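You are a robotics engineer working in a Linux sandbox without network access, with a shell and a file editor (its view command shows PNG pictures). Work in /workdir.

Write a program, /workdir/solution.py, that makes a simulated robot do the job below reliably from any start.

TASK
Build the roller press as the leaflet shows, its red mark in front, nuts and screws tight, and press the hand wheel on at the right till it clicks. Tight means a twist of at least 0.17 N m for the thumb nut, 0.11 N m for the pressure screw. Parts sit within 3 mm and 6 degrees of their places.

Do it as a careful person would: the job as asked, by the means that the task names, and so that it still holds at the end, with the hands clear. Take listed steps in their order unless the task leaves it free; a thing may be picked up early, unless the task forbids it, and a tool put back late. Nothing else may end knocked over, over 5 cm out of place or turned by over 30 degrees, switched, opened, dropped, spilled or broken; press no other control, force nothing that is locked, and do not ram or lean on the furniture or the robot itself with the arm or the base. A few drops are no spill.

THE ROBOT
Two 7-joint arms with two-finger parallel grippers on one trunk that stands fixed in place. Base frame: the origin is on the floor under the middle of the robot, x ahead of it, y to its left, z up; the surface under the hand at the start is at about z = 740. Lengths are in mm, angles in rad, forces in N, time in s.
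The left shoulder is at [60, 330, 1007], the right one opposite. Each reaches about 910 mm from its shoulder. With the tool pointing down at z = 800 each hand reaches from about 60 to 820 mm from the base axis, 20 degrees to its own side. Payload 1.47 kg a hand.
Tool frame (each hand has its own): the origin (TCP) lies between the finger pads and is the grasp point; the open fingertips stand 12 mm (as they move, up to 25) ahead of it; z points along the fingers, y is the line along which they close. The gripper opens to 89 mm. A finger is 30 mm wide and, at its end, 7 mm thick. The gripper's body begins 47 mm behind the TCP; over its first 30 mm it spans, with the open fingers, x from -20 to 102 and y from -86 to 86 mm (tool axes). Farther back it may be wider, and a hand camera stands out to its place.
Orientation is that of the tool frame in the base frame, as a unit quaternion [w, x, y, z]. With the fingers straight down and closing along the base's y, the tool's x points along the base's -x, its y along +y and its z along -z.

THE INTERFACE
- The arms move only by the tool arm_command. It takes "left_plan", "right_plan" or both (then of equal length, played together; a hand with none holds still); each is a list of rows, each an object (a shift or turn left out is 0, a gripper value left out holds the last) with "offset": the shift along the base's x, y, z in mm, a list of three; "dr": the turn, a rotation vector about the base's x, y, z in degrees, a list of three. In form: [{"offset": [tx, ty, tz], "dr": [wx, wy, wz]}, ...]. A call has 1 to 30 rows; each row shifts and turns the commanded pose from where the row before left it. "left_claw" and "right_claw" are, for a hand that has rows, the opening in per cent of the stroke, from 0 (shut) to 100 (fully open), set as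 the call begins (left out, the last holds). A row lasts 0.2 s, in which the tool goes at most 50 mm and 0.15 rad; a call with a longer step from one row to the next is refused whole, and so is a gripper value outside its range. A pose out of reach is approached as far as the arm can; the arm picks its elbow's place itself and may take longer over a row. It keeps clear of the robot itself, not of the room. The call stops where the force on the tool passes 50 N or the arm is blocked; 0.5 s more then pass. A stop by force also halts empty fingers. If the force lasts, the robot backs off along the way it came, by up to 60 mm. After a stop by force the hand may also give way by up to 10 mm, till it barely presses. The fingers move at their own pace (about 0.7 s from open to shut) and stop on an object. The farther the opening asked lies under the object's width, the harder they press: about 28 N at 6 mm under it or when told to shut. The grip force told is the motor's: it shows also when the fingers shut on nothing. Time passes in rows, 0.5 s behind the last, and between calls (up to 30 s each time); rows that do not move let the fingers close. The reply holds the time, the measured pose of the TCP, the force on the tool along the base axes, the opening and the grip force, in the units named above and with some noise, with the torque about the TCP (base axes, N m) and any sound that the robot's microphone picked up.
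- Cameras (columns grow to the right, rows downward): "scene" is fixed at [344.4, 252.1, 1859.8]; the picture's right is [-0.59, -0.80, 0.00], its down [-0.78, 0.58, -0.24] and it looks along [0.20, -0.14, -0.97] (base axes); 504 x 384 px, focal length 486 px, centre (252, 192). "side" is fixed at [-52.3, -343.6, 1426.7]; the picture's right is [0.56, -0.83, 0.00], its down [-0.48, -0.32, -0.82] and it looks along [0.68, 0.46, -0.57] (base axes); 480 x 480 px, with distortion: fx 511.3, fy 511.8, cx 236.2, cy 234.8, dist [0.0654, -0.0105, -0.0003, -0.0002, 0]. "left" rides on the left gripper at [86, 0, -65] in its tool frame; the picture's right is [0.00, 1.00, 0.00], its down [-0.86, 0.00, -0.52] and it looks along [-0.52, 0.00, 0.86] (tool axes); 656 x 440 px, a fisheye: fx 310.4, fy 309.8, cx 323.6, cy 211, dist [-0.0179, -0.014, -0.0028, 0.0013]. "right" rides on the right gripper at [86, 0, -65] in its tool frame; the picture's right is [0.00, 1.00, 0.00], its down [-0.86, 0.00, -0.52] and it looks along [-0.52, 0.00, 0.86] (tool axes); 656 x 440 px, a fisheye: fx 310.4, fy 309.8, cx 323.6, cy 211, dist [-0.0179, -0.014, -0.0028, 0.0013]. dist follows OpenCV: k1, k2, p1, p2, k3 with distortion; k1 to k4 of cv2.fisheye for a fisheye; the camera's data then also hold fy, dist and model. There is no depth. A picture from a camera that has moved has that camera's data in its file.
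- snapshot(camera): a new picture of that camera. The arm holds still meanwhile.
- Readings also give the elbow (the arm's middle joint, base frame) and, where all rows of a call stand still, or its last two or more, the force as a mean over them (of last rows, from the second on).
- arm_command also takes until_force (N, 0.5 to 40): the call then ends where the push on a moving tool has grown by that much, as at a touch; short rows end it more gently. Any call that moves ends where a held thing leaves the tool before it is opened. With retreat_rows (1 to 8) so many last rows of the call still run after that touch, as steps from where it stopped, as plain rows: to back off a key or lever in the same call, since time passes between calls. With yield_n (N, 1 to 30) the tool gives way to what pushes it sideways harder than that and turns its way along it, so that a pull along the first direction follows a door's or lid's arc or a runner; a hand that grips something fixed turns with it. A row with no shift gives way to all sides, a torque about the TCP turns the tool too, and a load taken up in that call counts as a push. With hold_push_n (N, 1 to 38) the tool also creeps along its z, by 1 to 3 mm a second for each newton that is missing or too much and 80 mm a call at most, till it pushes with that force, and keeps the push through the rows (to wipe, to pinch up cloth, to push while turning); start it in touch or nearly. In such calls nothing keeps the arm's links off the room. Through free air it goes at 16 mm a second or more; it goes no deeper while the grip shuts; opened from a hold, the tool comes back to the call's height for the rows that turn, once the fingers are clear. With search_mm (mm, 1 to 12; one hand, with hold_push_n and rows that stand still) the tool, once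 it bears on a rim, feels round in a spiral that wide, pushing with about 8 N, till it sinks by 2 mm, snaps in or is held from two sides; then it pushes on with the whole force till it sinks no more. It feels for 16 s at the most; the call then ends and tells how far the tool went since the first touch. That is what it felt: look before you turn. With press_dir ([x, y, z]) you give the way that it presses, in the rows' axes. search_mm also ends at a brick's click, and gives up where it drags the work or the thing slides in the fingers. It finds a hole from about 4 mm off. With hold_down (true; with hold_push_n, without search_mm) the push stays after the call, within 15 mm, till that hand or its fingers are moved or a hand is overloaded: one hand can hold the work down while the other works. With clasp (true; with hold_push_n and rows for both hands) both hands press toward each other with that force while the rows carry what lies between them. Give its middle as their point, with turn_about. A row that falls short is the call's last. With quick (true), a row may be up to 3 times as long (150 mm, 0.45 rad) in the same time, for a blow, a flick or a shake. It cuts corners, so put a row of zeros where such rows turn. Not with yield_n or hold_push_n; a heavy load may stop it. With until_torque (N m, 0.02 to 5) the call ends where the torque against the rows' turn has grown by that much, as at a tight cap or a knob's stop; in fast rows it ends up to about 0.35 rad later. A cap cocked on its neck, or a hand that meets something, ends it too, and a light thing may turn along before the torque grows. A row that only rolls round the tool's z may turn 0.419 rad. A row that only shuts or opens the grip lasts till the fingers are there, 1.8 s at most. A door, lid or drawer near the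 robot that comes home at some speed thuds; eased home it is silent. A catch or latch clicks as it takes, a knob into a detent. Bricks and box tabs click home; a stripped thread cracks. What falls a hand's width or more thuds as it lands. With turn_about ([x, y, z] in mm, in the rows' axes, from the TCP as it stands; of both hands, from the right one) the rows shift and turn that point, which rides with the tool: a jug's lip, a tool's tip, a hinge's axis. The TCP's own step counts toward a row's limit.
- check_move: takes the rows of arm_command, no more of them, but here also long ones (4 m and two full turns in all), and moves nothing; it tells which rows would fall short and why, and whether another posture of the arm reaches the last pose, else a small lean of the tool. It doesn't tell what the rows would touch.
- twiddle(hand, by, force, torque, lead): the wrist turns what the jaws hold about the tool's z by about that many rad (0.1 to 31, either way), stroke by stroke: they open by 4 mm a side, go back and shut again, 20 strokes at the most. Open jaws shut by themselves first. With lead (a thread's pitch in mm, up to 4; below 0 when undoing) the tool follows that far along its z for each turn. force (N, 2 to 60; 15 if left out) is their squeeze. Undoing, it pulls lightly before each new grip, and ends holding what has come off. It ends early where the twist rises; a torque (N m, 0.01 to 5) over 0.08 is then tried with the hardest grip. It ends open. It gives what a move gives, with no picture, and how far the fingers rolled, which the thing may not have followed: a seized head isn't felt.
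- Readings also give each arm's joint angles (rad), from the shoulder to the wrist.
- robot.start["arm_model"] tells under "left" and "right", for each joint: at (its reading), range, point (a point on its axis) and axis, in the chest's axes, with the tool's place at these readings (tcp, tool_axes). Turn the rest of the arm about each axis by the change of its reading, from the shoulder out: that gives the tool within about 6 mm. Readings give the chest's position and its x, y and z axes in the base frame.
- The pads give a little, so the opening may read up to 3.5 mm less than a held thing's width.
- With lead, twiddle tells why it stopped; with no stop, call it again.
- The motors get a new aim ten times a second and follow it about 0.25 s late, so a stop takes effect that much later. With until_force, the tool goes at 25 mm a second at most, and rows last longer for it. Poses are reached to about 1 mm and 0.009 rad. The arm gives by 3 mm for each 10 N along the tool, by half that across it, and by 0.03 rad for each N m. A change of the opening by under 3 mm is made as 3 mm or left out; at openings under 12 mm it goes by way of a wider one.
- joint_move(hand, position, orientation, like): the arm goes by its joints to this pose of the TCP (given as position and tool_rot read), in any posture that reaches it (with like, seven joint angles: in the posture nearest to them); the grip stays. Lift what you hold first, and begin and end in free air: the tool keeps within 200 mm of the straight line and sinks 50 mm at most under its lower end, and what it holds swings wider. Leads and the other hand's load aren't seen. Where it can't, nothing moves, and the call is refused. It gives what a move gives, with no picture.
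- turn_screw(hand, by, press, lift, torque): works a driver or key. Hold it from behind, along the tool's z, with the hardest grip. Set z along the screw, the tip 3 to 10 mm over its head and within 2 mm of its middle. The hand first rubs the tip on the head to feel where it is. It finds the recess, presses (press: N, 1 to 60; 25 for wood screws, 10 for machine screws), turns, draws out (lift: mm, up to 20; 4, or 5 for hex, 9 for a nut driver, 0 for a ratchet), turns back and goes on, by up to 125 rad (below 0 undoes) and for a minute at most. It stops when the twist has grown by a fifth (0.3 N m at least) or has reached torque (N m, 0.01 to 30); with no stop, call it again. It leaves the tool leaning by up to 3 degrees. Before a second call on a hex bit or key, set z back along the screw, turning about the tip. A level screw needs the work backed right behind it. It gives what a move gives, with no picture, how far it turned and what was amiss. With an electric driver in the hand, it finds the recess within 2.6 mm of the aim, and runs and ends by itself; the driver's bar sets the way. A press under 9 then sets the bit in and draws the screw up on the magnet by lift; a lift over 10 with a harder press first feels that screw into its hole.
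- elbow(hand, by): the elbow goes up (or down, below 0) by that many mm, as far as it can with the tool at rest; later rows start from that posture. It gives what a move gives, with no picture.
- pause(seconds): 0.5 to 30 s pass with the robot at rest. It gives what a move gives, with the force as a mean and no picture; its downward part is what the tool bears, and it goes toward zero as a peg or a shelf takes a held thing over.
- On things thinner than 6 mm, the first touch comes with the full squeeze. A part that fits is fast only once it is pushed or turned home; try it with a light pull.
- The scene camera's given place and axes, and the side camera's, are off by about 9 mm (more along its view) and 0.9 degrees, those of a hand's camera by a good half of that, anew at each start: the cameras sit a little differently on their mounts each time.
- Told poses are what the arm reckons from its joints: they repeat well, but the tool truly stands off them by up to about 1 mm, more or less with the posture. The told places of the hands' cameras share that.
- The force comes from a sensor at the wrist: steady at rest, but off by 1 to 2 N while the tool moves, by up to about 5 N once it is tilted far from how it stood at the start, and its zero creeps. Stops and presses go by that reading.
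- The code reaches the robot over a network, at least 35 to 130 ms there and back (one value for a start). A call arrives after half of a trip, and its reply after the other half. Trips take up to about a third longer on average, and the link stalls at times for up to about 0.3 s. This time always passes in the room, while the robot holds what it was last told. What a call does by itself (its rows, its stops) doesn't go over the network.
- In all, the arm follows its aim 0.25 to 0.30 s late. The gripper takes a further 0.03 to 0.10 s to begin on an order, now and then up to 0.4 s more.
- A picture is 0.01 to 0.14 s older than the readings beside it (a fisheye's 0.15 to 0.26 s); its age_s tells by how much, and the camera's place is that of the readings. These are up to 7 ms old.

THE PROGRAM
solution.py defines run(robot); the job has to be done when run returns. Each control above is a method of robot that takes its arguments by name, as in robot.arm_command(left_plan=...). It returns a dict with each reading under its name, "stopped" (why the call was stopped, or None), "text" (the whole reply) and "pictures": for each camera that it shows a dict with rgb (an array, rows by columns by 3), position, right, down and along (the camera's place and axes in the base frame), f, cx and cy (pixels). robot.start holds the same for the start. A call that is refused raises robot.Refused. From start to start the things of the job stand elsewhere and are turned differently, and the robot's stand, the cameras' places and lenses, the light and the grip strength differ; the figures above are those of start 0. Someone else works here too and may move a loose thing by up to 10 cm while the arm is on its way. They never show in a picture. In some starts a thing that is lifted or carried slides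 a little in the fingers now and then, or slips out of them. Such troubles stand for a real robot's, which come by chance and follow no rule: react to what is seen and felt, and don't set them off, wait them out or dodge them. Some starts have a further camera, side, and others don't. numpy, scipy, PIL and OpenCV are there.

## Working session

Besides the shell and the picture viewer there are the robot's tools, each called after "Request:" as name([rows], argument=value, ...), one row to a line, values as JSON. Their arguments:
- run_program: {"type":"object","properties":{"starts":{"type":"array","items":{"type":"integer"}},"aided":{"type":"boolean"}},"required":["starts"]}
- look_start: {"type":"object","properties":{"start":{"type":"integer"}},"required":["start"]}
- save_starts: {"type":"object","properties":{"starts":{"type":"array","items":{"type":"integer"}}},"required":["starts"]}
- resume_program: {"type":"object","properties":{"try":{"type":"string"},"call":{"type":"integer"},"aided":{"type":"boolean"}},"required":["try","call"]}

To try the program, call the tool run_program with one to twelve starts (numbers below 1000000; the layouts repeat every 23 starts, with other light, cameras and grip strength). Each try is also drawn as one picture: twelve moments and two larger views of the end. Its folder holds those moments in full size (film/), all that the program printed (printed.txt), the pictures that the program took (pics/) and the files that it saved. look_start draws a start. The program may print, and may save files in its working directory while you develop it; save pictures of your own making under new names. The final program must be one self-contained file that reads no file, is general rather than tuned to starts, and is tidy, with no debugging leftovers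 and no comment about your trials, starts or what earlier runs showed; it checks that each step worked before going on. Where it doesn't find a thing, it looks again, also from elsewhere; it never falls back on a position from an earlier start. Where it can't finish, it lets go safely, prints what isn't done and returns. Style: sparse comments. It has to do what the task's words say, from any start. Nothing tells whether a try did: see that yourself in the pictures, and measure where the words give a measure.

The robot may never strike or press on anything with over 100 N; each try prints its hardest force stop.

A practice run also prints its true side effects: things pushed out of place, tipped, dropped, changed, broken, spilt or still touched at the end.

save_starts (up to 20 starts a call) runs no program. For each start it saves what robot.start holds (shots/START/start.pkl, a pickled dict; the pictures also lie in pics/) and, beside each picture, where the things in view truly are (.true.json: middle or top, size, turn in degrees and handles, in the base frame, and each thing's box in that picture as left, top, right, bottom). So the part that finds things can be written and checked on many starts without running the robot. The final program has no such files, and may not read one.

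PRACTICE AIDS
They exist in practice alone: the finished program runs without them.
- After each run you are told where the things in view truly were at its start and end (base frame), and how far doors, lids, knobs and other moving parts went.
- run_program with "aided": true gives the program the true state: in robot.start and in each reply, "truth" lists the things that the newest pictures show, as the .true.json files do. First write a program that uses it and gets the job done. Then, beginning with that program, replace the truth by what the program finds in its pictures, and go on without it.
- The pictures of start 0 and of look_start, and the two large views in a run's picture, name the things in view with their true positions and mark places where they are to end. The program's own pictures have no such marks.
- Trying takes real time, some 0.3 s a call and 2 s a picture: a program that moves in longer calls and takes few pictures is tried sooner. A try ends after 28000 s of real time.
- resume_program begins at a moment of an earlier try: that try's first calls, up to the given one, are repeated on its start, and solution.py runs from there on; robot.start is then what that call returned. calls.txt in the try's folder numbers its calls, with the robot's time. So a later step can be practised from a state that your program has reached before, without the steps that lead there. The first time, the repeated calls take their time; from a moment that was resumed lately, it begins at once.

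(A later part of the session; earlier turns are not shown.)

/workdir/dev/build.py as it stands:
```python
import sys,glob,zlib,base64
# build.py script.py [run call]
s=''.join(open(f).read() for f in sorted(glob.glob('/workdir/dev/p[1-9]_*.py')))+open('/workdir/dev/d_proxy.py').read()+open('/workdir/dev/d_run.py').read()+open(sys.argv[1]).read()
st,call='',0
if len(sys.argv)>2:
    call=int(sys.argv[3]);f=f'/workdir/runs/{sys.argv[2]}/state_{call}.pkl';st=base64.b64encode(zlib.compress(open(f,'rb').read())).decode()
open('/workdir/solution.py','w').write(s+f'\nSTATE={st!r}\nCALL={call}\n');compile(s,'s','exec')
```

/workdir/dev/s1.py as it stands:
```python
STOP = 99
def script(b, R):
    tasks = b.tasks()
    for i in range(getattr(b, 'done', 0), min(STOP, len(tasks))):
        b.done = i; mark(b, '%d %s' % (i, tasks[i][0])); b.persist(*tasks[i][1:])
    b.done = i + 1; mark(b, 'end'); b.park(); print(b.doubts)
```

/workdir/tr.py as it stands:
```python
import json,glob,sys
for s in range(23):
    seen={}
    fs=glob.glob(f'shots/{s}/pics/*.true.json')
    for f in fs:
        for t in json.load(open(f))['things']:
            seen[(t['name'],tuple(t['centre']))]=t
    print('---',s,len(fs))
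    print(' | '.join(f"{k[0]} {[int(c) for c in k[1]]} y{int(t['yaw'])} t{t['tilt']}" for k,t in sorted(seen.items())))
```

View /workdir/a.png

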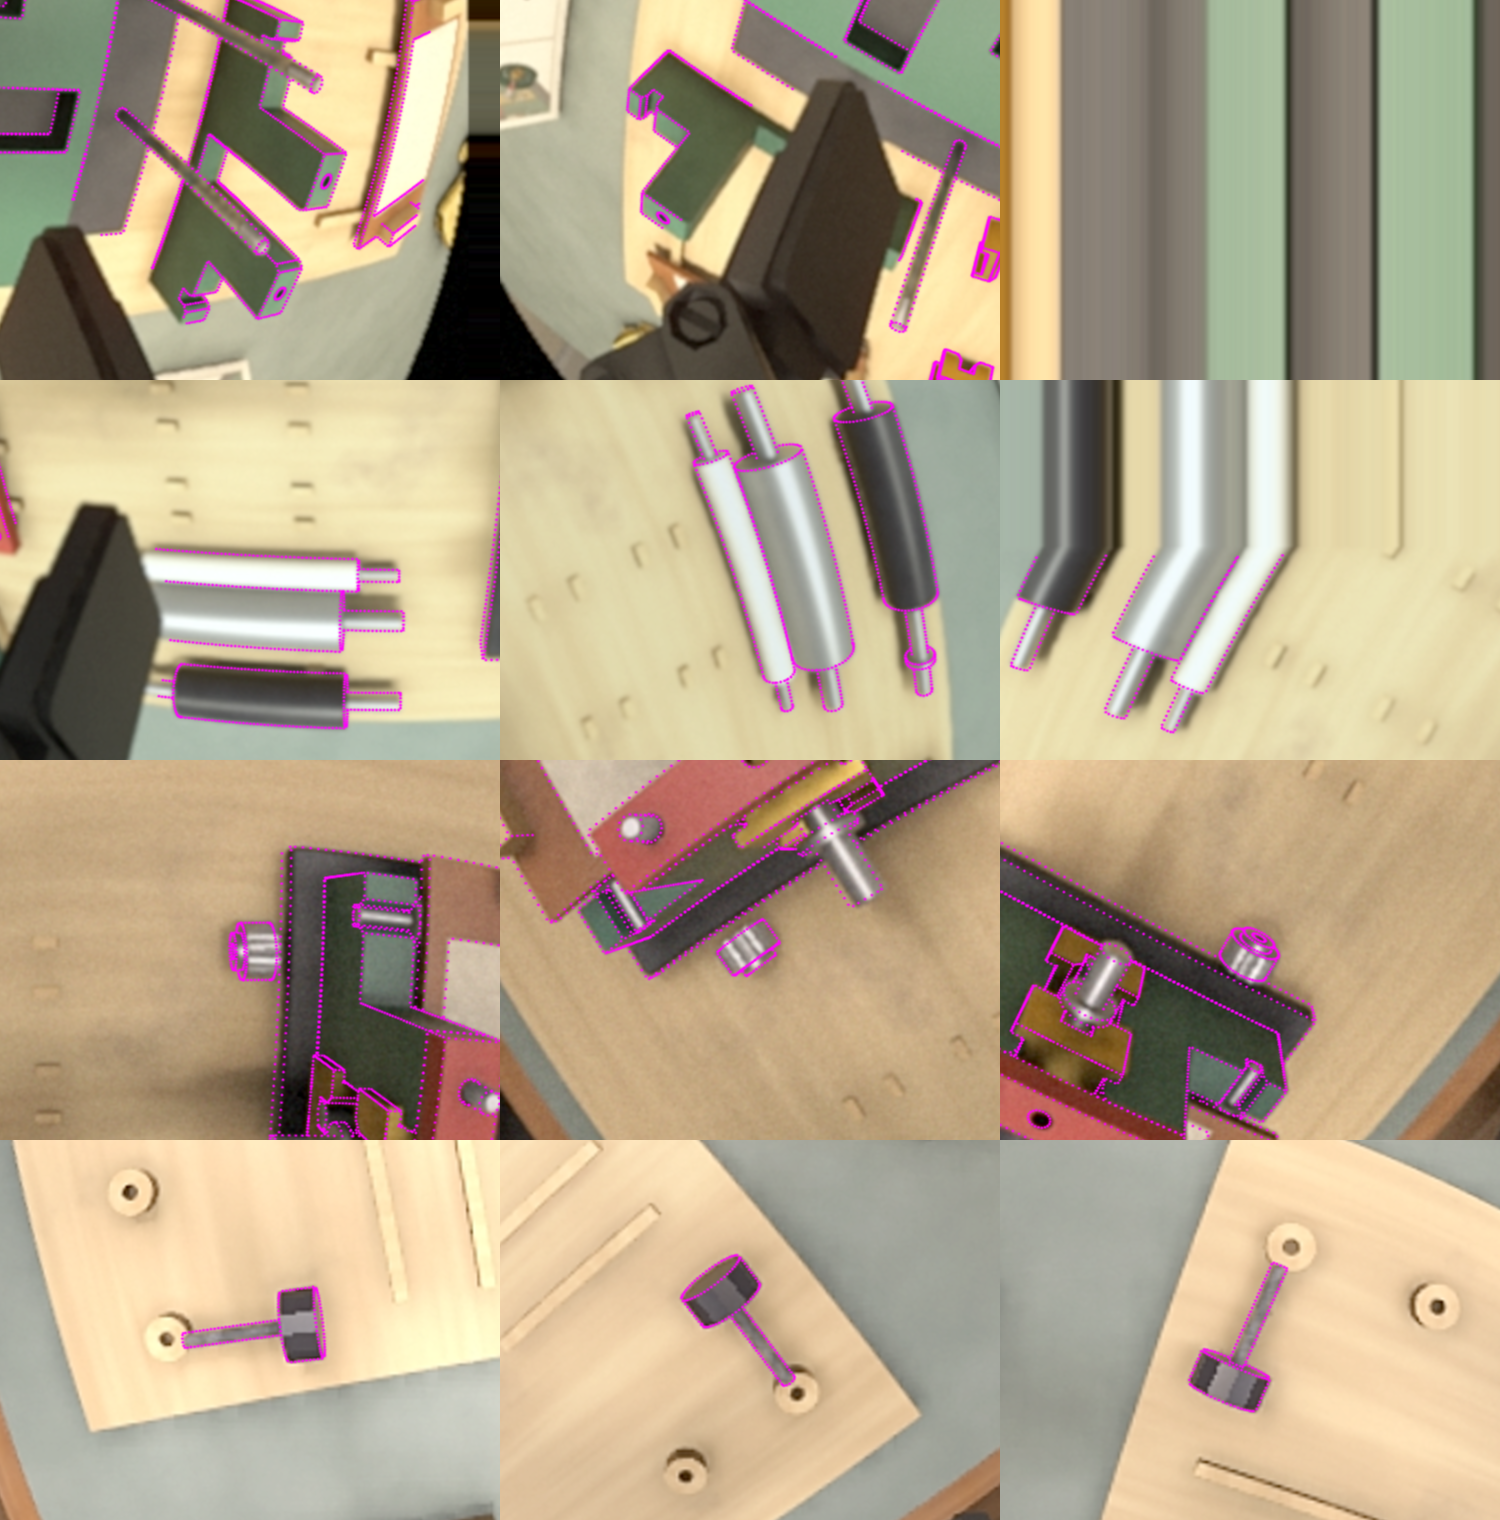

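```bash
cd /workdir/dev; export OMP_NUM_THREADS=1; python tr.py 039_start15 698 706 | cut -c1-330; echo; python tr.py 039_start12 504 520 | cut -c1-330; echo;  python tr.py 039_start19 300 345 | cut -c1-250; python tr.py 039_start19 | grep -n "50 N\|force limit\|backed" | cut -c1-300
```

```text
698 l twidd by=31.0 lead=1 torque=0.2 force=30 | 621.7 100.5 910.6 w41.2 F 2 1 1 M -0.18 0.29 -0.03 fingers rolled: 3.316 strokes: 4 stopped: the twist at the wrist rose to the torque asked for
699 l 5  | 621.6 100.8 941.0 w41.5 F 2 1 1 M -0.18 0.22 -0.03
     find_press base 0.66/1690 0.53 -0.30 -0.40 0.02 -0.00 0.53
     inspect pressure screw 0.86/103 0.29 0.05 0.40 0.01 0.07 -0.00
== 30 fit a pressure screw @ 700
701 l 15  | 400.0 480.4 1019.9 w41.5 F 2 1 1 M -0.21 0.25 -0.03
702 r 15 claw=46.2 | 586.3 -374.2 840.7 w41.5 F 0 0 1 M -0.06 -0.11 0.02 right hand out of reach, approached as far as the arm can: row 14 (row 14: the arm is stretched; short by 25.0 mm and 0.0 rad)
703 r joint  | 577.0 -373.4 861.9 w41.5 F 0 -0 1 M -0.03 -0.14 -0.01
704 r 3  | 586.0 -373.8 837.4 w41.5 F 0 0 1 M -0.05 -0.07 0.00 right hand out of reach, approached as far as the arm can: row 2 (row 2: the arm is stretched; short by 23.0 mm and 0.0 rad)
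705 r 4  | 586.1 -373.8 837.7 w41.5 F 1 -0 1 M -0.02 -0.10 -0.03
706 l 4  | 400.7 479.8 1019.6 w41.5 F 2 1 1 M -0.22 0.25 -0.03

504 l 7 until_f=8 | 507.2 -95.9 773.9 w35.6 F 2 2 0 M -0.25 0.32 0.00
505 l 1 claw=15.3 | 507.2 -95.7 774.5 w22.0 F 2 2 0 M -0.25 0.34 0.01
506 l 4  | 506.7 -96.1 799.7 w22.0 F 2 1 -0 M -0.23 0.30 0.00
507 l 20  | 508.3 -94.3 835.3 w22.0 F 2 2 0 M -0.25 0.39 0.00 left hand out of reach, approached as far as the arm can: row 2 (row 2: joint 1 at its end (1 is at the shoulder); short by 12.0 mm and 0.0 rad)
508 joint_move {} Refused('it found no way there; nothing moved')
509 l 4  | 508.1 -94.6 835.3 w22.0 F 2 2 -0 M -0.24 0.34 -0.01
510 l 7  | 508.1 -95.8 812.1 w22.0 F 2 2 -0 M -0.26 0.30 0.01 left hand out of reach, approached as far as the arm can: row 4 (row 4: joint 1 at its end (1 is at the shoulder); short by 8.0 mm and 0.0 rad)
511 joint_move {} Refused('it found no way there; nothing moved')
512 l 4  | 508.4 -95.6 812.4 w22.0 F 2 2 -0 M -0.27 0.31 0.01
513 l 6  | 508.6 -95.9 808.8 w22.0 F 2 2 -0 M -0.25 0.29 0.00 left hand out of reach, approached as far as the arm can: row 3 (row 3: joint 1 at its end (1 is at the shoulder); short by 5.0 mm and 0.0 rad)
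514 joint_move {} Refused('it found no way there; nothing moved')
515 l 4  | 508.6 -95.9 808.9 w22.0 F 2 2 -0 M -0.25 0.29 0.00
516 l 6  | 508.3 -96.0 806.4 w22.0 F 2 2 -0 M -0.27 0.31 0.00
     find_held thumb nut 0.87/72 -0.49 0.08 -0.12 0.12 0.22 -0.00
518 l 2  | 507.0 -97.1 790.6 w22.0 F 2 2 0 M -0.24 0.33 0.00
519 l 1  | 507.0 -97.1 790.7 w22.0 F 2 2 0 M -0.23 0.31 0.00
520 l 1  | 505.9 -97.0 789.6 w22.0 F 2 2 -0 M -0.24 0.33 0.00

300 l 1  | 672.8 240.9 904.5 w17.9 F -0 -1 0 M 0.10 0.02 0.04
301 l 1  | 673.8 240.4 904.4 w17.9 F -0 -1 0 M 0.09 0.03 0.06
302 l 2  | 673.7 240.5 904.5 w17.9 F -0 -1 0 M 0.09 0.04 0.06
303 l 10 until_f=4 | 674.2 240.8 894.9 w17.9 F -0 -1 -0 M 0.09 0.01 0.03
304 l 2 until_f=8 yield_n=3 | 674.1 240.7 884.0 w17.9 F -0 -0 0 M 0.07 0.01 0.03
305 l 5 until_f=5 | 674.2 240.7 882.0 w17.9 F -0 -1 1 M 0.10 -0.03 0.05 row 5 
306 l 3 until_f=5 | 674.1 240.6 882.0 w17.9 F -0 -1 1 M 0.11 -0.03 0.05 row 3 
307 l 1 claw=28.1 | 674.1 240.6 881.9 w24.3 F -0 -0 0 M 0.07 0.01 0.03
308 l 4  | 659.8 241.1 906.1 w24.3 F -0 -1 0 M 0.09 0.01 0.03
     find_press base 0.64/1337 0.39 0.30 -0.01 0.03 0.01 -0.07
     inspect bridge 0.79/147 0.22 -0.22 0.35 0.02 0.34 0.54
== 15 fit a bridge @ 309
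310 l 14  | 399.7 480.5 1019.4 w24.3 F -0 -1 0 M 0.12 0.00 -0.01
311 r 15 claw=36.1 | 657.8 -218.1 821.0 w31.9 F -0 0 0 M -0.01 -0.06 0.00
     follow_up bridge 0.87/171 -0.60 -0.65 0.17 0.00 0.01 0.17
313 r 1  | 657.1 -218.9 806.8 w31.9 F -0 0 0 M -0.06 -0.06 -0.03
314 r 6 until_f=8 | 664.0 -218.6 782.3 w31.9 F -0 0 0
315 r 1 claw=11.3 | 663.9 -218.7 782.3 w17.9 F -0 0 0
316 r 4  | 663.7 -218.9 807.0 w17.9 F -1 0 -0 M -0.04 -0.11 -0.02
317 r 20  | 674.5 114.4 912.8 w17.9 F -0 0 -0
     find_held bridge 0.60/116 0.07 0.23 -0.11 0.15 -0.80 0.27
     find_press base 0.65/1213 -0.76 -2.36 -1.82 -0.07 0.06 0.11
319 r 4  | 674.8 114.9 913.6 w17.9 F -0 0 0 M -0.01 -0.06 0.01
320 r 20  | 662.6 -219.1 810.8 w17.9 F -0 0 -0 M -0.04 -0.06 -0.02
     find_held bridge 0.87/116 -0.01 0.17 -0.02 0.17 -0.07 -0.07
322 r 2  | 663.0 -218.2 797.2 w17.9 F -0 0 0 M -0.04 -0.06 -0.01
323 r 1  | 663.8 -217.8 796.9 w17.9 F -1 0 0 M -0.02 -0.10 0.00
324 r 1  | 662.8 -216.9 796.6 w17.9 F -1 0 -0 M -0.06 -0.08 -0.01
325 r 1  | 663.1 -218.6 796.6 w17.9 F -1 0 -0 M -0.07 -0.10 -0.02
326 r 9 until_f=4 | 663.5 -218.5 782.3 w17.9 F -0 0 0 M -0.03 -0.07 0.00 row 9 
327 r 4 until_f=4 | 663.2 -218.4 782.3 w17.9 F -1 0 0 M -0.03 -0.08 -0.01 row 3 
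328 r 1 claw=28.1 | 663.3 -218.4 782.3 w24.3 F -1 0 0 M -0.02 -0.08 0.00
329 r 4  | 656.0 -218.2 809.2 w24.3 F -1 0 0 M -0.02 -0.08 -0.01
330 l 4  | 399.5 480.2 1019.3 w24.3 F -0 -1 0 M 0.12 -0.01 -0.01
331 r 15  | 401.4 -478.8 1021.3 w24.3 F -0 0 0
332 l 28 claw=100.0 | 686.7 132.7 940.9 w88.9 F -0 -1 1 M 0.12 -0.06 -0.02
334 l 21 claw=100.0 | 655.4 125.1 941.4 w88.9 F 0 -1 0 M 0.13 0.02 0.00
336 l 21 claw=100.0 | 667.8 94.0 940.8 w88.9 F -0 -1 0 M 0.11 0.00 0.00
     find_press base 0.62/5671 0.78 3.14 1.54 -0.10 -0.15 -0.03
     update bridge 0.79/162 0.35 1.32 -0.00 -0.00 -0.00 -0.32
338 l 16  | 400.1 481.8 1020.7 w88.9 F -0 -1 1 M 0.13 -0.02 -0.01
339 r 15 claw=36.1 | 649.6 -217.9 820.9 w31.5 F -1 0 0 M 0.00 -0.10 -0.01
     follow_up bridge 0.93/162 -0.94 -1.79 0.13 -0.00 0.00 0.52
341 r 1  | 648.9 -219.8 806.1 w31.5 F -1 0 -0 M -0.04 -0.11 -0.02
342 r 5 until_f=8 | 661.9 -219.7 784.4 w31.5 F -1 0 0 M -0.02 -0.12 -0.01
343 r 1 claw=11.3 | 661.5 -219.9 784.7 w17.9 F -1 0 0 M -0.01 -0.12 -0.02
344 r 4  | 661.3 -219.7 809.4 w17.9 F -1 0 -0 M -0.01 -0.07 -0.02
345 r 21  | 673.8 116.5 916.8 w17.9 F -1 0 -0 M -0.02 -0.07 -0.01
1053:962 l 8 clasp=True hold_pu=38 | 678.4 279.2 834.3 w0.0 F -2 3 3 M 0.14 -0.02 0.01 heard: snap stops so far: 1, the hardest at 50 N row 6 the force on the tool passed its limit at 50 N (the readings are from after the stop)
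1054:963 r 3  | 671.7 38.2 837.4 w0.0 F -1 -1 0 M 0.03 -0.09 -0.11 stops so far: 1, the hardest at 50 N
1055:964 l 3  | 677.6 287.4 835.4 w0.0 F -1 0 1 M 0.18 -0.05 0.01 stops so far: 1, the hardest at 50 N
1056:965 l 3  | 677.8 311.9 835.2 w0.0 F -1 0 2 M 0.18 -0.04 0.02 stops so far: 1, the hardest at 50 N
1057:966 r 2  | 671.8 39.7 837.7 w0.0 F -1 -0 0 M -0.02 -0.10 -0.11 stops so far: 1, the hardest at 50 N
1058:967 r 3  | 670.6 15.6 838.7 w0.0 F -1 -0 0 M -0.01 -0.08 -0.12 stops so far: 1, the hardest at 50 N
1059:968 l 30  | 409.0 475.1 1011.6 w0.0 F -1 0 1 M 0.02 -0.09 -0.02 stops so far: 1, the hardest at 50 N
1060:969 l 4  | 400.0 481.0 1018.1 w0.0 F -1 0 2 M 0.02 -0.10 -0.01 stops so far: 1, the hardest at 50 N
1061:970 r 19  | 400.9 -479.2 1021.4 w0.0 F -1 0 0 M -0.09 -0.14 -0.01 stops so far: 1, the hardest at 50 N
1063:971 l 26 claw=100.0 | 678.7 197.6 998.6 w88.9 F -0 0 2 M 0.02 -0.07 0.00 stops so far: 1, the hardest at 50 N
1064:973 l 21 claw=100.0 | 655.2 179.4 998.8 w88.9 F -0 0 2 stops so far: 1, the hardest at 50 N
1065:975 l 21 claw=100.0 | 677.2 157.2 998.5 w88.9 F -0 0 2 M -0.06 -0.06 -0.03 stops so far: 1, the hardest at 50 N
1069:977 l 15  | 400.4 480.2 1018.7 w88.9 F -0 0 2 M 0.00 -0.08 -0.02 stops so far: 1, the hardest at 50 N
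1070:978 r 6  | 401.0 -479.1 1021.3 w0.0 F -0 0 0 M -0.06 -0.05 -0.01 stops so far: 1, the hardest at 50 N
```

```bash
cd /workdir/dev; wc -l p*.py s1.py s4.py build.py; cat p9_job.py
```

```text
  193 p1_geometry.py
  119 p2_parts.py
  273 p3_vision.py
   55 p4_kin.py
  162 p5_arm.py
  202 p6_find.py
  238 p7_plan.py
  166 p8_bench.py
  470 p9_job.py
   11 pl.py
    6 s1.py
   24 s4.py
    7 build.py
 1926 total


# ---------------------------------------------------------------- the work

def backed(T, by):
    return T @ shift(z=-by)


class Job(Bench):
    """Handles the parts. Each step raises Trouble where a check fails, and is then begun anew."""

    def __init__(self, robot):
        super().__init__(robot)
        self.placed, self.vacated, self.shunned, self.doubts = {}, [], [], []

    def persist(self, action, *arguments):
        trouble = None
        for _ in range(8):
            try:
                if trouble and self.base:
                    self.recover(trouble)
                return action(*arguments)
            except Trouble as new:
                print(f"{new}: looking again")
                if new.lost in self.parts:
                    self.parts.remove(new.lost)
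                trouble = new
        raise trouble

    def recover(self, trouble):
        """Frees the hands and takes a new look at the place of the trouble."""
        where = trouble.lost.centre if trouble.lost else (self.busy or self.arms[0]).pose[:3, 3]
        self.free_hands()
        self.update(self.look_around([*where[:2], BOARD + 20]), 0.5)

    def free_hands(self):
        for arm in sorted(self.arms, key=lambda a: a is not self.busy):
            arm.aim = arm.pose
            arm.follow([], 4)
            arm.ease()
            if arm.held:
                self.put_down(arm, arm.taken_from)
            elif self.room(arm, arm.pose) < 10:
                arm.move(backed(arm.aim, 25), 10)

    # ------------------------------------------------------------ taking and putting down

    def take(self, part, plan):
        arm = plan.arm
        self.travel(arm, moved(backed(part.pose @ plan.take, 25), 15 * Z), plan.opening)
        view, spread = arm.look(), (4, 4, 0.3, 0.1, 0.1, 5)
        share = follow_up(view, [part], spread, self.parts, 24)
        if part.kind is NUT:
            other = Part(NUT, part.pose @ over(14))
            if follow_up(view, [other], spread, self.others(part), 24) > max(share + 0.04, 0.45):
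                part.pose = other.pose
                raise Trouble("a thumb nut lies the other way round")
        if share < 0.4:
            self.shunned.append(part.pose @ plan.take)
            self.mirages += [part] * (share < 0.3 and part.quality < 0.6)
            raise Trouble(f"the {part.kind.name} is not where it was", part)
        T = part.pose @ plan.take
        arm.move(backed(T, 25))
        if arm.advance(T[:3, 2], (T - arm.pose)[:3, 3] @ T[:3, 2], 5, 8) > 2.5:
            self.shunned.append(T)
            raise Trouble(f"the fingers met something at the {part.kind.name}", part)
        arm.grip(max(plan.width - 8, 0))
        if not -4 < arm.width - plan.width < 2:
            arm.grip(plan.opening)
            self.shunned.append(T)
            raise Trouble(f"the fingers did not close on the {part.kind.name}", part)
        if part.kind in (CHEEK, BEARING, NUT) and abs(apply(part.pose, part.shape.corners)[:, 2].min() - BOARD) < 2 and part.level:
            self.vacated.append(part.centre[:2])
        off = (inv(T) @ arm.pose)[:3, 3] * [1, 0, 1]
        arm.held, arm.hold, arm.held_width, arm.taken_from = part, inv(plan.take @ shift(*off)), arm.width, part.pose
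        if not arm.shift(25 * Z, 8) and arm.stopped:
            raise Trouble(f"the {part.kind.name} was not lifted: {arm.stopped}")

    def find_held(self, arm, view):
        """Sees how the part sits in the fingers, where it may have slid or swung."""
        part, others, first = arm.held, self.others(arm.held), arm.held.pose
        best, seen = fit([view], [part], (0.4, 0.15, 0.2, 0.5, 0.7, 0.5), others, (5, 3, 2, 2), axes=arm.pose)
        if best < 0.7:
            best += 0.1
            pads = arm.pose @ shift(z=finger_reach(arm.width) - 10)
            for down, degrees in itertools.product((0, 3, 6, 10), (0, -6, 6, -14, 14, -25, 25)):
                trial = Part(part.kind, moved(pads @ turn(Y, degrees) @ inv(pads) @ first, -down * Z))
                share, count = fit([view], [trial], (1.5, 0.15, 1.5, 0.5, 4, 0.5), others, (6, 4, 3, 2), axes=arm.pose)
                score = share * min(1, 1.2 * count / max(seen, 1)) - 0.003 * down - 0.001 * abs(degrees)
                if score > best:
                    best, part.pose = score, trial.pose
        arm.hold = inv(arm.pose) @ part.pose

    def put_down(self, arm, T):
        part = arm.held
        self.travel(arm, moved(T @ inv(arm.hold), 30 * Z))
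        self.find_held(arm, arm.look())
        arm.place(moved(nearest_likeness(part.kind, T, part.pose) @ inv(arm.hold), 16 * Z))
        arm.advance(-Z, 22, 2.5, 4)
        self.release(arm)
        part.pose = pose([*part.pose[:2, 3], T[2, 3]], part.pose)

    def release(self, arm):
        arm.ease()
        arm.held = None
        arm.grip(arm.held_width + 7)
        arm.move(backed(arm.aim, 28), 10, rest=1)

    def relay(self, parts, goal):
        """Puts a part down anew, where and how it can best be taken to its goal."""
        best, obstacles = (np.inf,), self.parts + self.fixed
        for part in parts:
            kind, others = part.kind, [o for o in obstacles if o is not part]
            spots = [s for s in self.vacated if clearance(STAND.shape, shift(*s, BOARD + 35), self.others(part)) > 20]
            spots = sorted(spots, key=lambda s: dist(s, (part.centre + goal.pose[:3, 3])[:2] / 2))[:4]
            for spot, rest in itertools.product(spots, kind.rests[kind in IN_A_STAND:]):
                for yaw in np.arange(0, kind.period(rest), 45):
                    there = Part(kind, lying(kind, rest, spot, yaw))
                    if best[0] < 6 or clearance(kind.shape, there.pose, self.others(part)) < 10:
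                        continue
                    onward = plan_move(there, goal, self.arms, others, min(10, best[0]))
                    cost = onward.cost if onward else 20 + tipping(there, goal) / 10
                    if onward or tipping(there, goal) < tipping(part, goal) - 30:
                        plan = plan_move(part, Goal(there.pose), self.arms, obstacles, min(16, best[0] - cost), self.shunned)
                        best = (cost + plan.cost, part, plan) if plan else best
        if len(best) == 1:
            raise Trouble(f"no way was found to take the {parts[0].kind.name}")
        _, part, plan = best
        self.take(part, plan)
        self.put_down(plan.arm, plan.leave @ inv(plan.take))
        self.update(self.look_around(part.centre), 0.5)

    # ------------------------------------------------------------ fitting parts in

    def sight(self, arm, seat):
        """Looks at the held part and at the press, and gives the tool's pose with the part in its seat."""
        view = arm.look()
        self.find_held(arm, view)
        before = self.base.pose
        share, count = self.find_press([view])
        if share < 0.35 and count > 300:
            self.move_press(before)
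            raise Trouble("the press is not where it was")
        return nearest_likeness(arm.held.kind, self.base.pose @ seat, arm.held.pose) @ inv(arm.hold)

    def line_up(self, arm, seat, back):
        for _ in range(3):
            T = moved(self.sight(arm, seat), back)
            close = np.linalg.norm(np.cross((T - arm.pose)[:3, 3], unit(back))) < 2.5 and np.linalg.norm(rotvec(T, arm.pose)) < 0.03
            arm.place(T)
            if close:
                return

    def short_of(self, part, seat, way):
        return float((apply(self.base.pose @ seat, part.shape.centre) - part.centre) @ way)

    def enter(self, arm, seat, goal, depth):
        """Gets the held part so deep into its guides: lined up by sight, then by what it feels and by trying beside that."""
        way, across = goal.way, self.base.pose[:3, 1]
        for radius in (0.9, 1.4, 2.0):
            self.line_up(arm, seat, -way * (goal.entry + 3))
            arm.follow([], 2)
            over, free, idle, end = arm.pose, arm.force, arm.moment, arm.pose[:3, 3] @ way + 3 + depth
            beside = [apply(turn(way, a), radius * unit(np.cross(way, self.base.pose[:3, 0]))) for a in (0, 180, 90, 270, 45, 225, 135, 315)]
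            for _ in range(12):
                if arm.advance(way, end - arm.pose[:3, 3] @ way, 1, 4) < 0.6 and (free - arm.force) @ way < 3:
                    return
                arm.shift(1.5 * way, rest=2)
                push = arm.force - free
                if -push @ way < 2:
                    continue
                aside, lever = push - way * (push @ way), 1000 * np.cross(push, arm.moment - idle) @ across / (push @ push)
                arm.shift(-2.5 * way)
                if arm.held.kind in (RUNNER, BED) and abs(lever) > 25:
                    arm.place(moved(arm.pose, -1.3 * np.sign(lever) * across))
                elif np.linalg.norm(aside) > 1.5:
                    arm.shift(aside / 7 + 0.4 * unit(aside))
                elif beside:
                    arm.place(moved(over, beside.pop(0) + way * ((arm.pose - over)[:3, 3] @ way)))
            arm.move(over, 5)
        raise Trouble(f"the {arm.held.kind.name} did not go in")

    def thread_on(self, arm, seat):
        """Sets the held nut on its stud: lined up by sight, then by feeling round in a spiral."""
        for _ in range(4):
            self.line_up(arm, seat, 7 * Z)
            over = arm.pose
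            arm.advance(-Z, 8, 1, 3)
            arm.follow([], 2, hold_push_n=8, press_dir=[0, 0, -1], search_mm=3)
            arm.aim = arm.pose
            arm.follow([], 2)
            self.find_held(arm, arm.look())
            if -2.5 < self.short_of(arm.held, seat, -Z) < 1.4 and dist(arm.pose[:2, 3], over[:2, 3]) < 4:
                return self.release(arm)
            arm.shift((over - arm.pose)[2, 3] * Z, 4, rest=1)
        raise Trouble("the thumb nut did not go on")

    def insert(self, plan, seat, goal):
        arm, part, way = plan.arm, plan.arm.held, goal.way
        T = moved(plan.leave, -way * (goal.entry + 12))
        self.travel(arm, moved(T, Z * max(BOARD + 138 - apply(T @ arm.hold, part.shape.corners)[:, 2].min(), 0)))
        T = self.sight(arm, seat)
        hand = hand_shape(round(arm.width))
        if clearance(hand, moved(T, -way * plan.drop), self.others(part)) < -1 or reach_cost(arm, T, -way * goal.entry) == np.inf:
            raise Trouble(f"the {part.kind.name} has slid too far in the fingers")
        arm.move(moved(T, -way * (goal.entry + 12)), 20, rest=1)
        if part.kind is NUT:
            return self.thread_on(arm, seat)
        for _ in range(3):
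            self.enter(arm, seat, goal, np.clip(goal.entry - 4, 2.5, 7))
            if self.short_of(part, seat, way) > max(plan.drop, 3) + 1:
                arm.advance(way, self.short_of(part, seat, way) - max(plan.drop, 3), 5, 8, yield_n=3)
            if not plan.drop:
                arm.advance(way, 6, 1.5, 5)
            arm.aim = arm.pose
            short = self.short_of(part, seat, way)
            if short < plan.drop + 2.2:
                return self.release(arm)
            arm.shift(-way * (goal.entry + 6 - short), 8, rest=1)
        raise Trouble(f"the {part.kind.name} did not go home")

    def inspect(self, part, views):
        """How a part in the press is seen to stand, and how well."""
        found = []
        for along, lift in [(0, z) for z in (0, 5, 10, 15, 20)] + [(-3, 0), (3, 0)] * (part.kind is BED):
            trial = Part(part.kind, moved(part.pose @ shift(along), lift * Z))
            share, _ = fit(views, [trial], (1, 1, 1, 1.5, 1.5, 1.5), self.others(part), (5, 3, 2, 2))
            found.append((share - 0.1 * (lift > 0), trial))
        return max(found, key=lambda f: f[0])

    def confirm(self, arm, part):
        """Makes sure by sight that a part has come to rest in its seat."""
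        for look in (lambda: [arm.look()], lambda: self.look_around(part.centre, 190)):
            views = look()
            self.find_press(views, without=part)
            share, seen = self.inspect(part, views)
            off = (seen.centre - part.centre) @ self.base.pose[:3, :3] * [0.4 if part.kind is BED else 1, 1, 1]
            if share > 0.3 and np.linalg.norm(off) < 2.5:
                return
        part.seat, part.pose, part.level = None, seen.pose, False
        raise Trouble(f"the {part.kind.name} is not in its seat", part if share < 0.3 else None)

    def fit_in(self, step):
        seat = moved(step.seat, -step.fasten * np.array(step.way))
        for _ in range(4):
            if not self.loose(step.kind):
                self.search(step.kind)
            goal = Goal(self.base.pose @ seat, step.entry - step.fasten, step.drop, self.base.pose[:3, :3] @ step.way, step.lean)
            parts = [p for p in self.loose(step.kind) if np.all(abs(apply(inv(self.base.pose), p.centre)[:2]) < (95, 85))]
            parts, best = parts or self.loose(step.kind), None
            for part in parts:
                plan = plan_move(part, goal, self.arms, self.parts + self.fixed, best[1].cost if best else 10, self.shunned)
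                best = (part, plan) if plan else best
            if best:
                part, plan = best
                self.take(part, plan)
                self.insert(plan, seat, goal)
                part.seat, part.pose = seat, self.base.pose @ seat
                self.confirm(plan.arm, part)
                self.placed[step] = part
                return
            self.relay(parts, goal)
        raise Trouble(f"the {step.kind.name} could not be laid the right way")

    # ------------------------------------------------------------ the base

    def drag(self, stud, way, length, turning):
        """Pinches a stud, raises it a little and draws it along; the base follows, and turns by about so many degrees."""
        def at(side):
            return self.base.pose @ shift(*stud, 102) @ turn(Z, np.degrees(np.arctan2(way[1], way[0])) + side) @ DOWN

        by = self.base.pose[:3, :2] @ way * length
        arm, side = min(itertools.product(self.arms, (90, 270)), key=lambda o: (
            reach_cost(o[0], moved(at(o[1]), 60 * Z), by) + (o[0] is not self.busy) + abs(o[0].yawing_to(at(o[1])) or 0) / 400))
        self.travel(arm, moved(at(side), 66 * Z), 26)
        if follow_up(arm.look(), [self.base], (4, 4, 0.3, 0.1, 0.1, 3), self.parts, 24) < 0.4:
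            raise Trouble("the base is not where it was")
        arm.move(moved(at(side), 54 * Z))
        if arm.advance(-Z, 54, 5, 8) > 3:
            raise Trouble("the fingers met a stud")
        arm.grip(0)
        start = arm.pose[:3, 3]
        arm.shift(7 * Z, 4, rest=1)
        for _ in range(3):
            left = length - (arm.pose[:3, 3] - start) @ unit(by)
            if left < 1.5 or np.linalg.norm(arm.force[:2]) > 15 or not arm.shift(left * unit(by), 5, until_force=20) and arm.stopped:
                break
        arm.advance(-Z, arm.pose[2, 3] - start[2] + 2, 3, 8)
        stuck = dist(arm.pose[:2, 3], start[:2]) < length / 3
        arm.ease()
        arm.grip(26)
        pivot = shift(*arm.pose[:2, 3])
        dragged = moved(self.base.pose, (arm.pose[:3, 3] - start) * [1, 1, 0])
        arm.shift(66 * Z, 20, rest=1)
        view = arm.look()
        trials = [Part(BASE, pivot @ turn(Z, turning + a) @ inv(pivot) @ dragged) for a in (0, -2, 2, -4, 4, -7, 7, -10, 10)]
        self.base.pose = max(trials, key=lambda p: fit([view], [p], (2, 2, 0.3, 0.1, 0.1, 2), self.others(self.base))[0]).pose
        if stuck:
            raise Trouble("the base did not slide")

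    def square_base(self):
        """Slides the base to a good place on the board, with its mark in front."""
        for strokes_done in range(30):
            others = self.others(self.base)
            goal = min((self.board @ shift(x, y) for x in range(-80, 81, 20) for y in range(-20, 21, 10)),
                       key=lambda T: place_cost(T, self.arms, others) + dist(T, self.board) / 60)
            if abs(wrap(yaw_of(self.base.pose) - yaw_of(goal))) < 3 and (
                    place_cost(self.base.pose, self.arms, others) < place_cost(goal, self.arms, others) + 2):
                if strokes_done:
                    self.update(self.look_around(self.base.pose[:3, 3], 290), 0.5)
                return
            on_board = inv(self.board) @ self.base.pose
            foot = max(apply(on_board, FEET), key=lambda f: abs(f[0]))
            if abs(foot[0]) > self.half[0] + 2:
                stud = max(STUDS, key=lambda s: apply(on_board, [*s, 0]) @ (foot - on_board[:3, 3]))
                self.drag(stud, -np.sign(foot[0]) * on_board[0, :2], abs(foot[0]) - self.half[0] + 16, 0)
            else:
                self.drag(*next_stroke(self.base, goal, others, self.board, self.half, self.arms))
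        raise Trouble("the base did not turn")

    # ------------------------------------------------------------ bed, nuts, screws and wheel

    def straddle(self, part, point, yaws):
        """Sets open fingers upright round a head or handle in the press, with the TCP at a point of that part."""
        def at(yaw):
            return self.base.pose @ shift(*apply(part.seat, point)) @ turn(Z, yaw) @ DOWN

        def cost(arm, yaw):
            q = arm.kinematics.solve(moved(at(yaw), 30 * Z))
            return np.inf if arm.kinematics.room(q) < 0.08 else abs(q[6]) / 4 + 10 * max(1 - q[3], 0) + 0.5 * (arm is not self.busy)

        arm, yaw = min(itertools.product(self.arms, yaws), key=lambda o: cost(*o))
        self.travel(arm, moved(at(yaw), 30 * Z), part.kind.pinches[0][2] + 12)
        self.find_press([arm.look()], without=part)
        arm.place(moved(at(yaw), 16 * Z))
        if arm.advance(-Z, (arm.pose - at(yaw))[2, 3], 4, 6) > 2:
            raise Trouble(f"the fingers met something at the {part.kind.name}")
        return arm

    def centre_bed(self, step):
        """Rolls the bed to the middle of its travel by shutting the fingers round its front handle."""
        bed = self.placed[step]
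        for _ in range(4):
            view = self.busy.look()
            self.find_press([view], without=bed)
            share, seen = self.inspect(bed, [view])
            if share > 0.5 and abs((seen.centre - bed.centre) @ self.base.pose[:3, 0]) < 1.2:
                return
            arm = self.straddle(bed, (-86, 0, 36), (90, 270))
            arm.grip(4)
            arm.grip(24)
            arm.shift(30 * Z, 10, rest=1)
        self.doubts.append("the sliding bed does not look centred")

    def screw_down(self, step):
        if self.placed[step] not in self.parts:
            self.fit_in(step)
        part = self.placed[step]
        arm = self.straddle(part, (28 if step.kind is NUT else 66) * Z, range(0, 360, 30))
        lowest = arm.pose[2, 3] - (part.seat - step.seat)[2, 3] - (1.8 if step.kind is NUT else 4)
        for _ in range(6):
            arm.twiddle(float(np.clip(2 * np.pi * (arm.pose[2, 3] - lowest), 1, 31)), lead=1, torque=0.25, force=30)
            firm = "twist" in (arm.stopped or "")
            if firm or arm.width < 10 or arm.pose[2, 3] < lowest + 0.5:
                break
        missed = arm.width < 10
        arm.ease()
        arm.shift(30 * Z, 10, rest=1, opening=35 if missed else None)
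        part.seat, view = step.seat, arm.look()
        self.find_press([view], without=part)
        share, seen = self.inspect(part, [view])
        if share < 0.25:
            raise Trouble(f"the {part.kind.name} is gone from its place", part)
        high = seen.centre[2] - part.centre[2]
        if high > 3:
            part.seat = moved(step.seat, min(high, step.fasten) * Z)
        if high > 3 or missed or step.kind is SCREW and not firm:
            raise Trouble(f"the {part.kind.name} is not screwed down")

    def wring(self, step):
        """Tightens a nut further, with the fingertips pressing the bridge down, until it bears the twist asked for."""
        arm = self.straddle(self.placed[step], 27.5 * Z, (120, 300))
        top, borne = arm.pose, 0
        for pushing in (True, True, False) * 3:
            arm.move(top)
            arm.follow([], 2)
            idle, twists = arm.moment[2], []
            arm.grip(0)
            if pushing:
                arm.follow([top @ turn(Z, a) for a in range(3, 61, 3)], hold_push_n=7)
                arm.ease()
            else:
                for _ in range(6):
                    arm.follow([arm.aim @ turn(Z, 2), arm.aim @ turn(Z, 4)])
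                    twists.append(arm.moment[2] - idle)
                borne = np.mean(twists[1:])
            arm.grip(34)
            if borne > 0.2:
                break
        arm.shift(30 * Z, 10, rest=1)
        print("twist %.2f" % borne)
        if borne < 0.17:
            self.doubts.append(f"a thumb nut could be tried with {borne:.2f} N m only")

    def touch(self, arm, point, way):
        """Brings shut fingertips, from above and outside, against a point of an upright face of the press."""
        def at(lean, side):
            z = -Z * np.cos(np.radians(lean)) + way * np.sin(np.radians(lean))
            x = side * unit(np.cross(way, Z))
            R = np.array([x, np.cross(z, x), z]).T
            return pose(apply(self.base.pose, point) - R @ [0, 7 * np.sign(R[:, 1] @ way), finger_reach(0)], R)

        def cost(lean, side):
            gap = clearance(hand_shape(0), moved(at(lean, side), -4 * way), self.parts + self.fixed)
            return reach_cost(arm, at(lean, side), 60 * Z - 20 * way) + abs(lean - 55) / 20 + 2 * max(3 - gap, 0)

        how = min(itertools.product((45, 50, 55, 60, 65), (1, -1)), key=lambda o: cost(*o))
        self.travel(arm, moved(at(*how), -25 * way), 0, alone=False)
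        self.find_press([arm.look()])
        arm.place(moved(at(*how), -8 * way))
        if arm.advance(way, 22, 1.5, 3) < 1:
            raise Trouble("the fingertips did not meet the shaft's end")

    def press_wheel(self):
        """Squeezes wheel and shaft between both hands until the wheel snaps on."""
        (left, right), way = self.arms, self.base.pose[:3, 1]
        self.touch(right, (0, -108.5, SHAFT), way)
        self.touch(left, (0, 77, SHAFT), -way)
        heard = False
        for force in (12, 20, 26, 32, 38, 38):
            reply = left.call("arm_command", left_plan=[{}] * 8, right_plan=[{}] * 8, clasp=True, hold_push_n=force)
            for arm in self.arms:
                arm.read(reply)
            heard = any(word in reply["text"] for word in ("snap", "click"))
            if heard:
                break
        for arm in (right, left):
            arm.ease()
        left.shift(25 * way, 10)
        right.shift(1.8 * way, rest=1)
        right.shift(-25 * way, 10)
        self.park()
        if not heard:
            raise Trouble("the wheel did not click")
        self.placed[HAND_WHEEL].seat = HAND_WHEEL.seat

    # ------------------------------------------------------------ the whole job

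    def check(self):
        views = self.look_around(apply(self.base.pose, 70 * Z), 260)
        self.find_press(views)
        for part in self.press()[1:]:
            if agreement(views, [part], self.parts)[1] > 80:
                share, seen = self.inspect(part, views)
                if share < 0.3 or dist(seen.centre, part.centre) > 3:
                    self.doubts.append(f"a {part.kind.name} does not look seated")

    def tasks(self):
        tasks = [("find the parts", self.survey), ("square the base", self.square_base)]
        for step in [*FRAME, *NUTS, *SCREWS, HAND_WHEEL]:
            tasks.append((f"fit a {step.kind.name}", self.fit_in, step))
            if step.kind is BED:
                tasks.append(("centre the sliding bed", self.centre_bed, step))
            if step in NUTS + SCREWS:
                tasks.append((f"screw a {step.kind.name} down", self.screw_down, step))
            if step is NUTS[-1]:
                tasks += [("tighten a thumb nut", self.wring, nut) for nut in NUTS]
            if step is SCREWS[-1]:
                tasks += [("tighten a pressure screw", self.screw_down, screw) for screw in SCREWS[::-1]]
        return tasks + [("press the hand wheel on", self.press_wheel), ("check the press", self.check)]
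```

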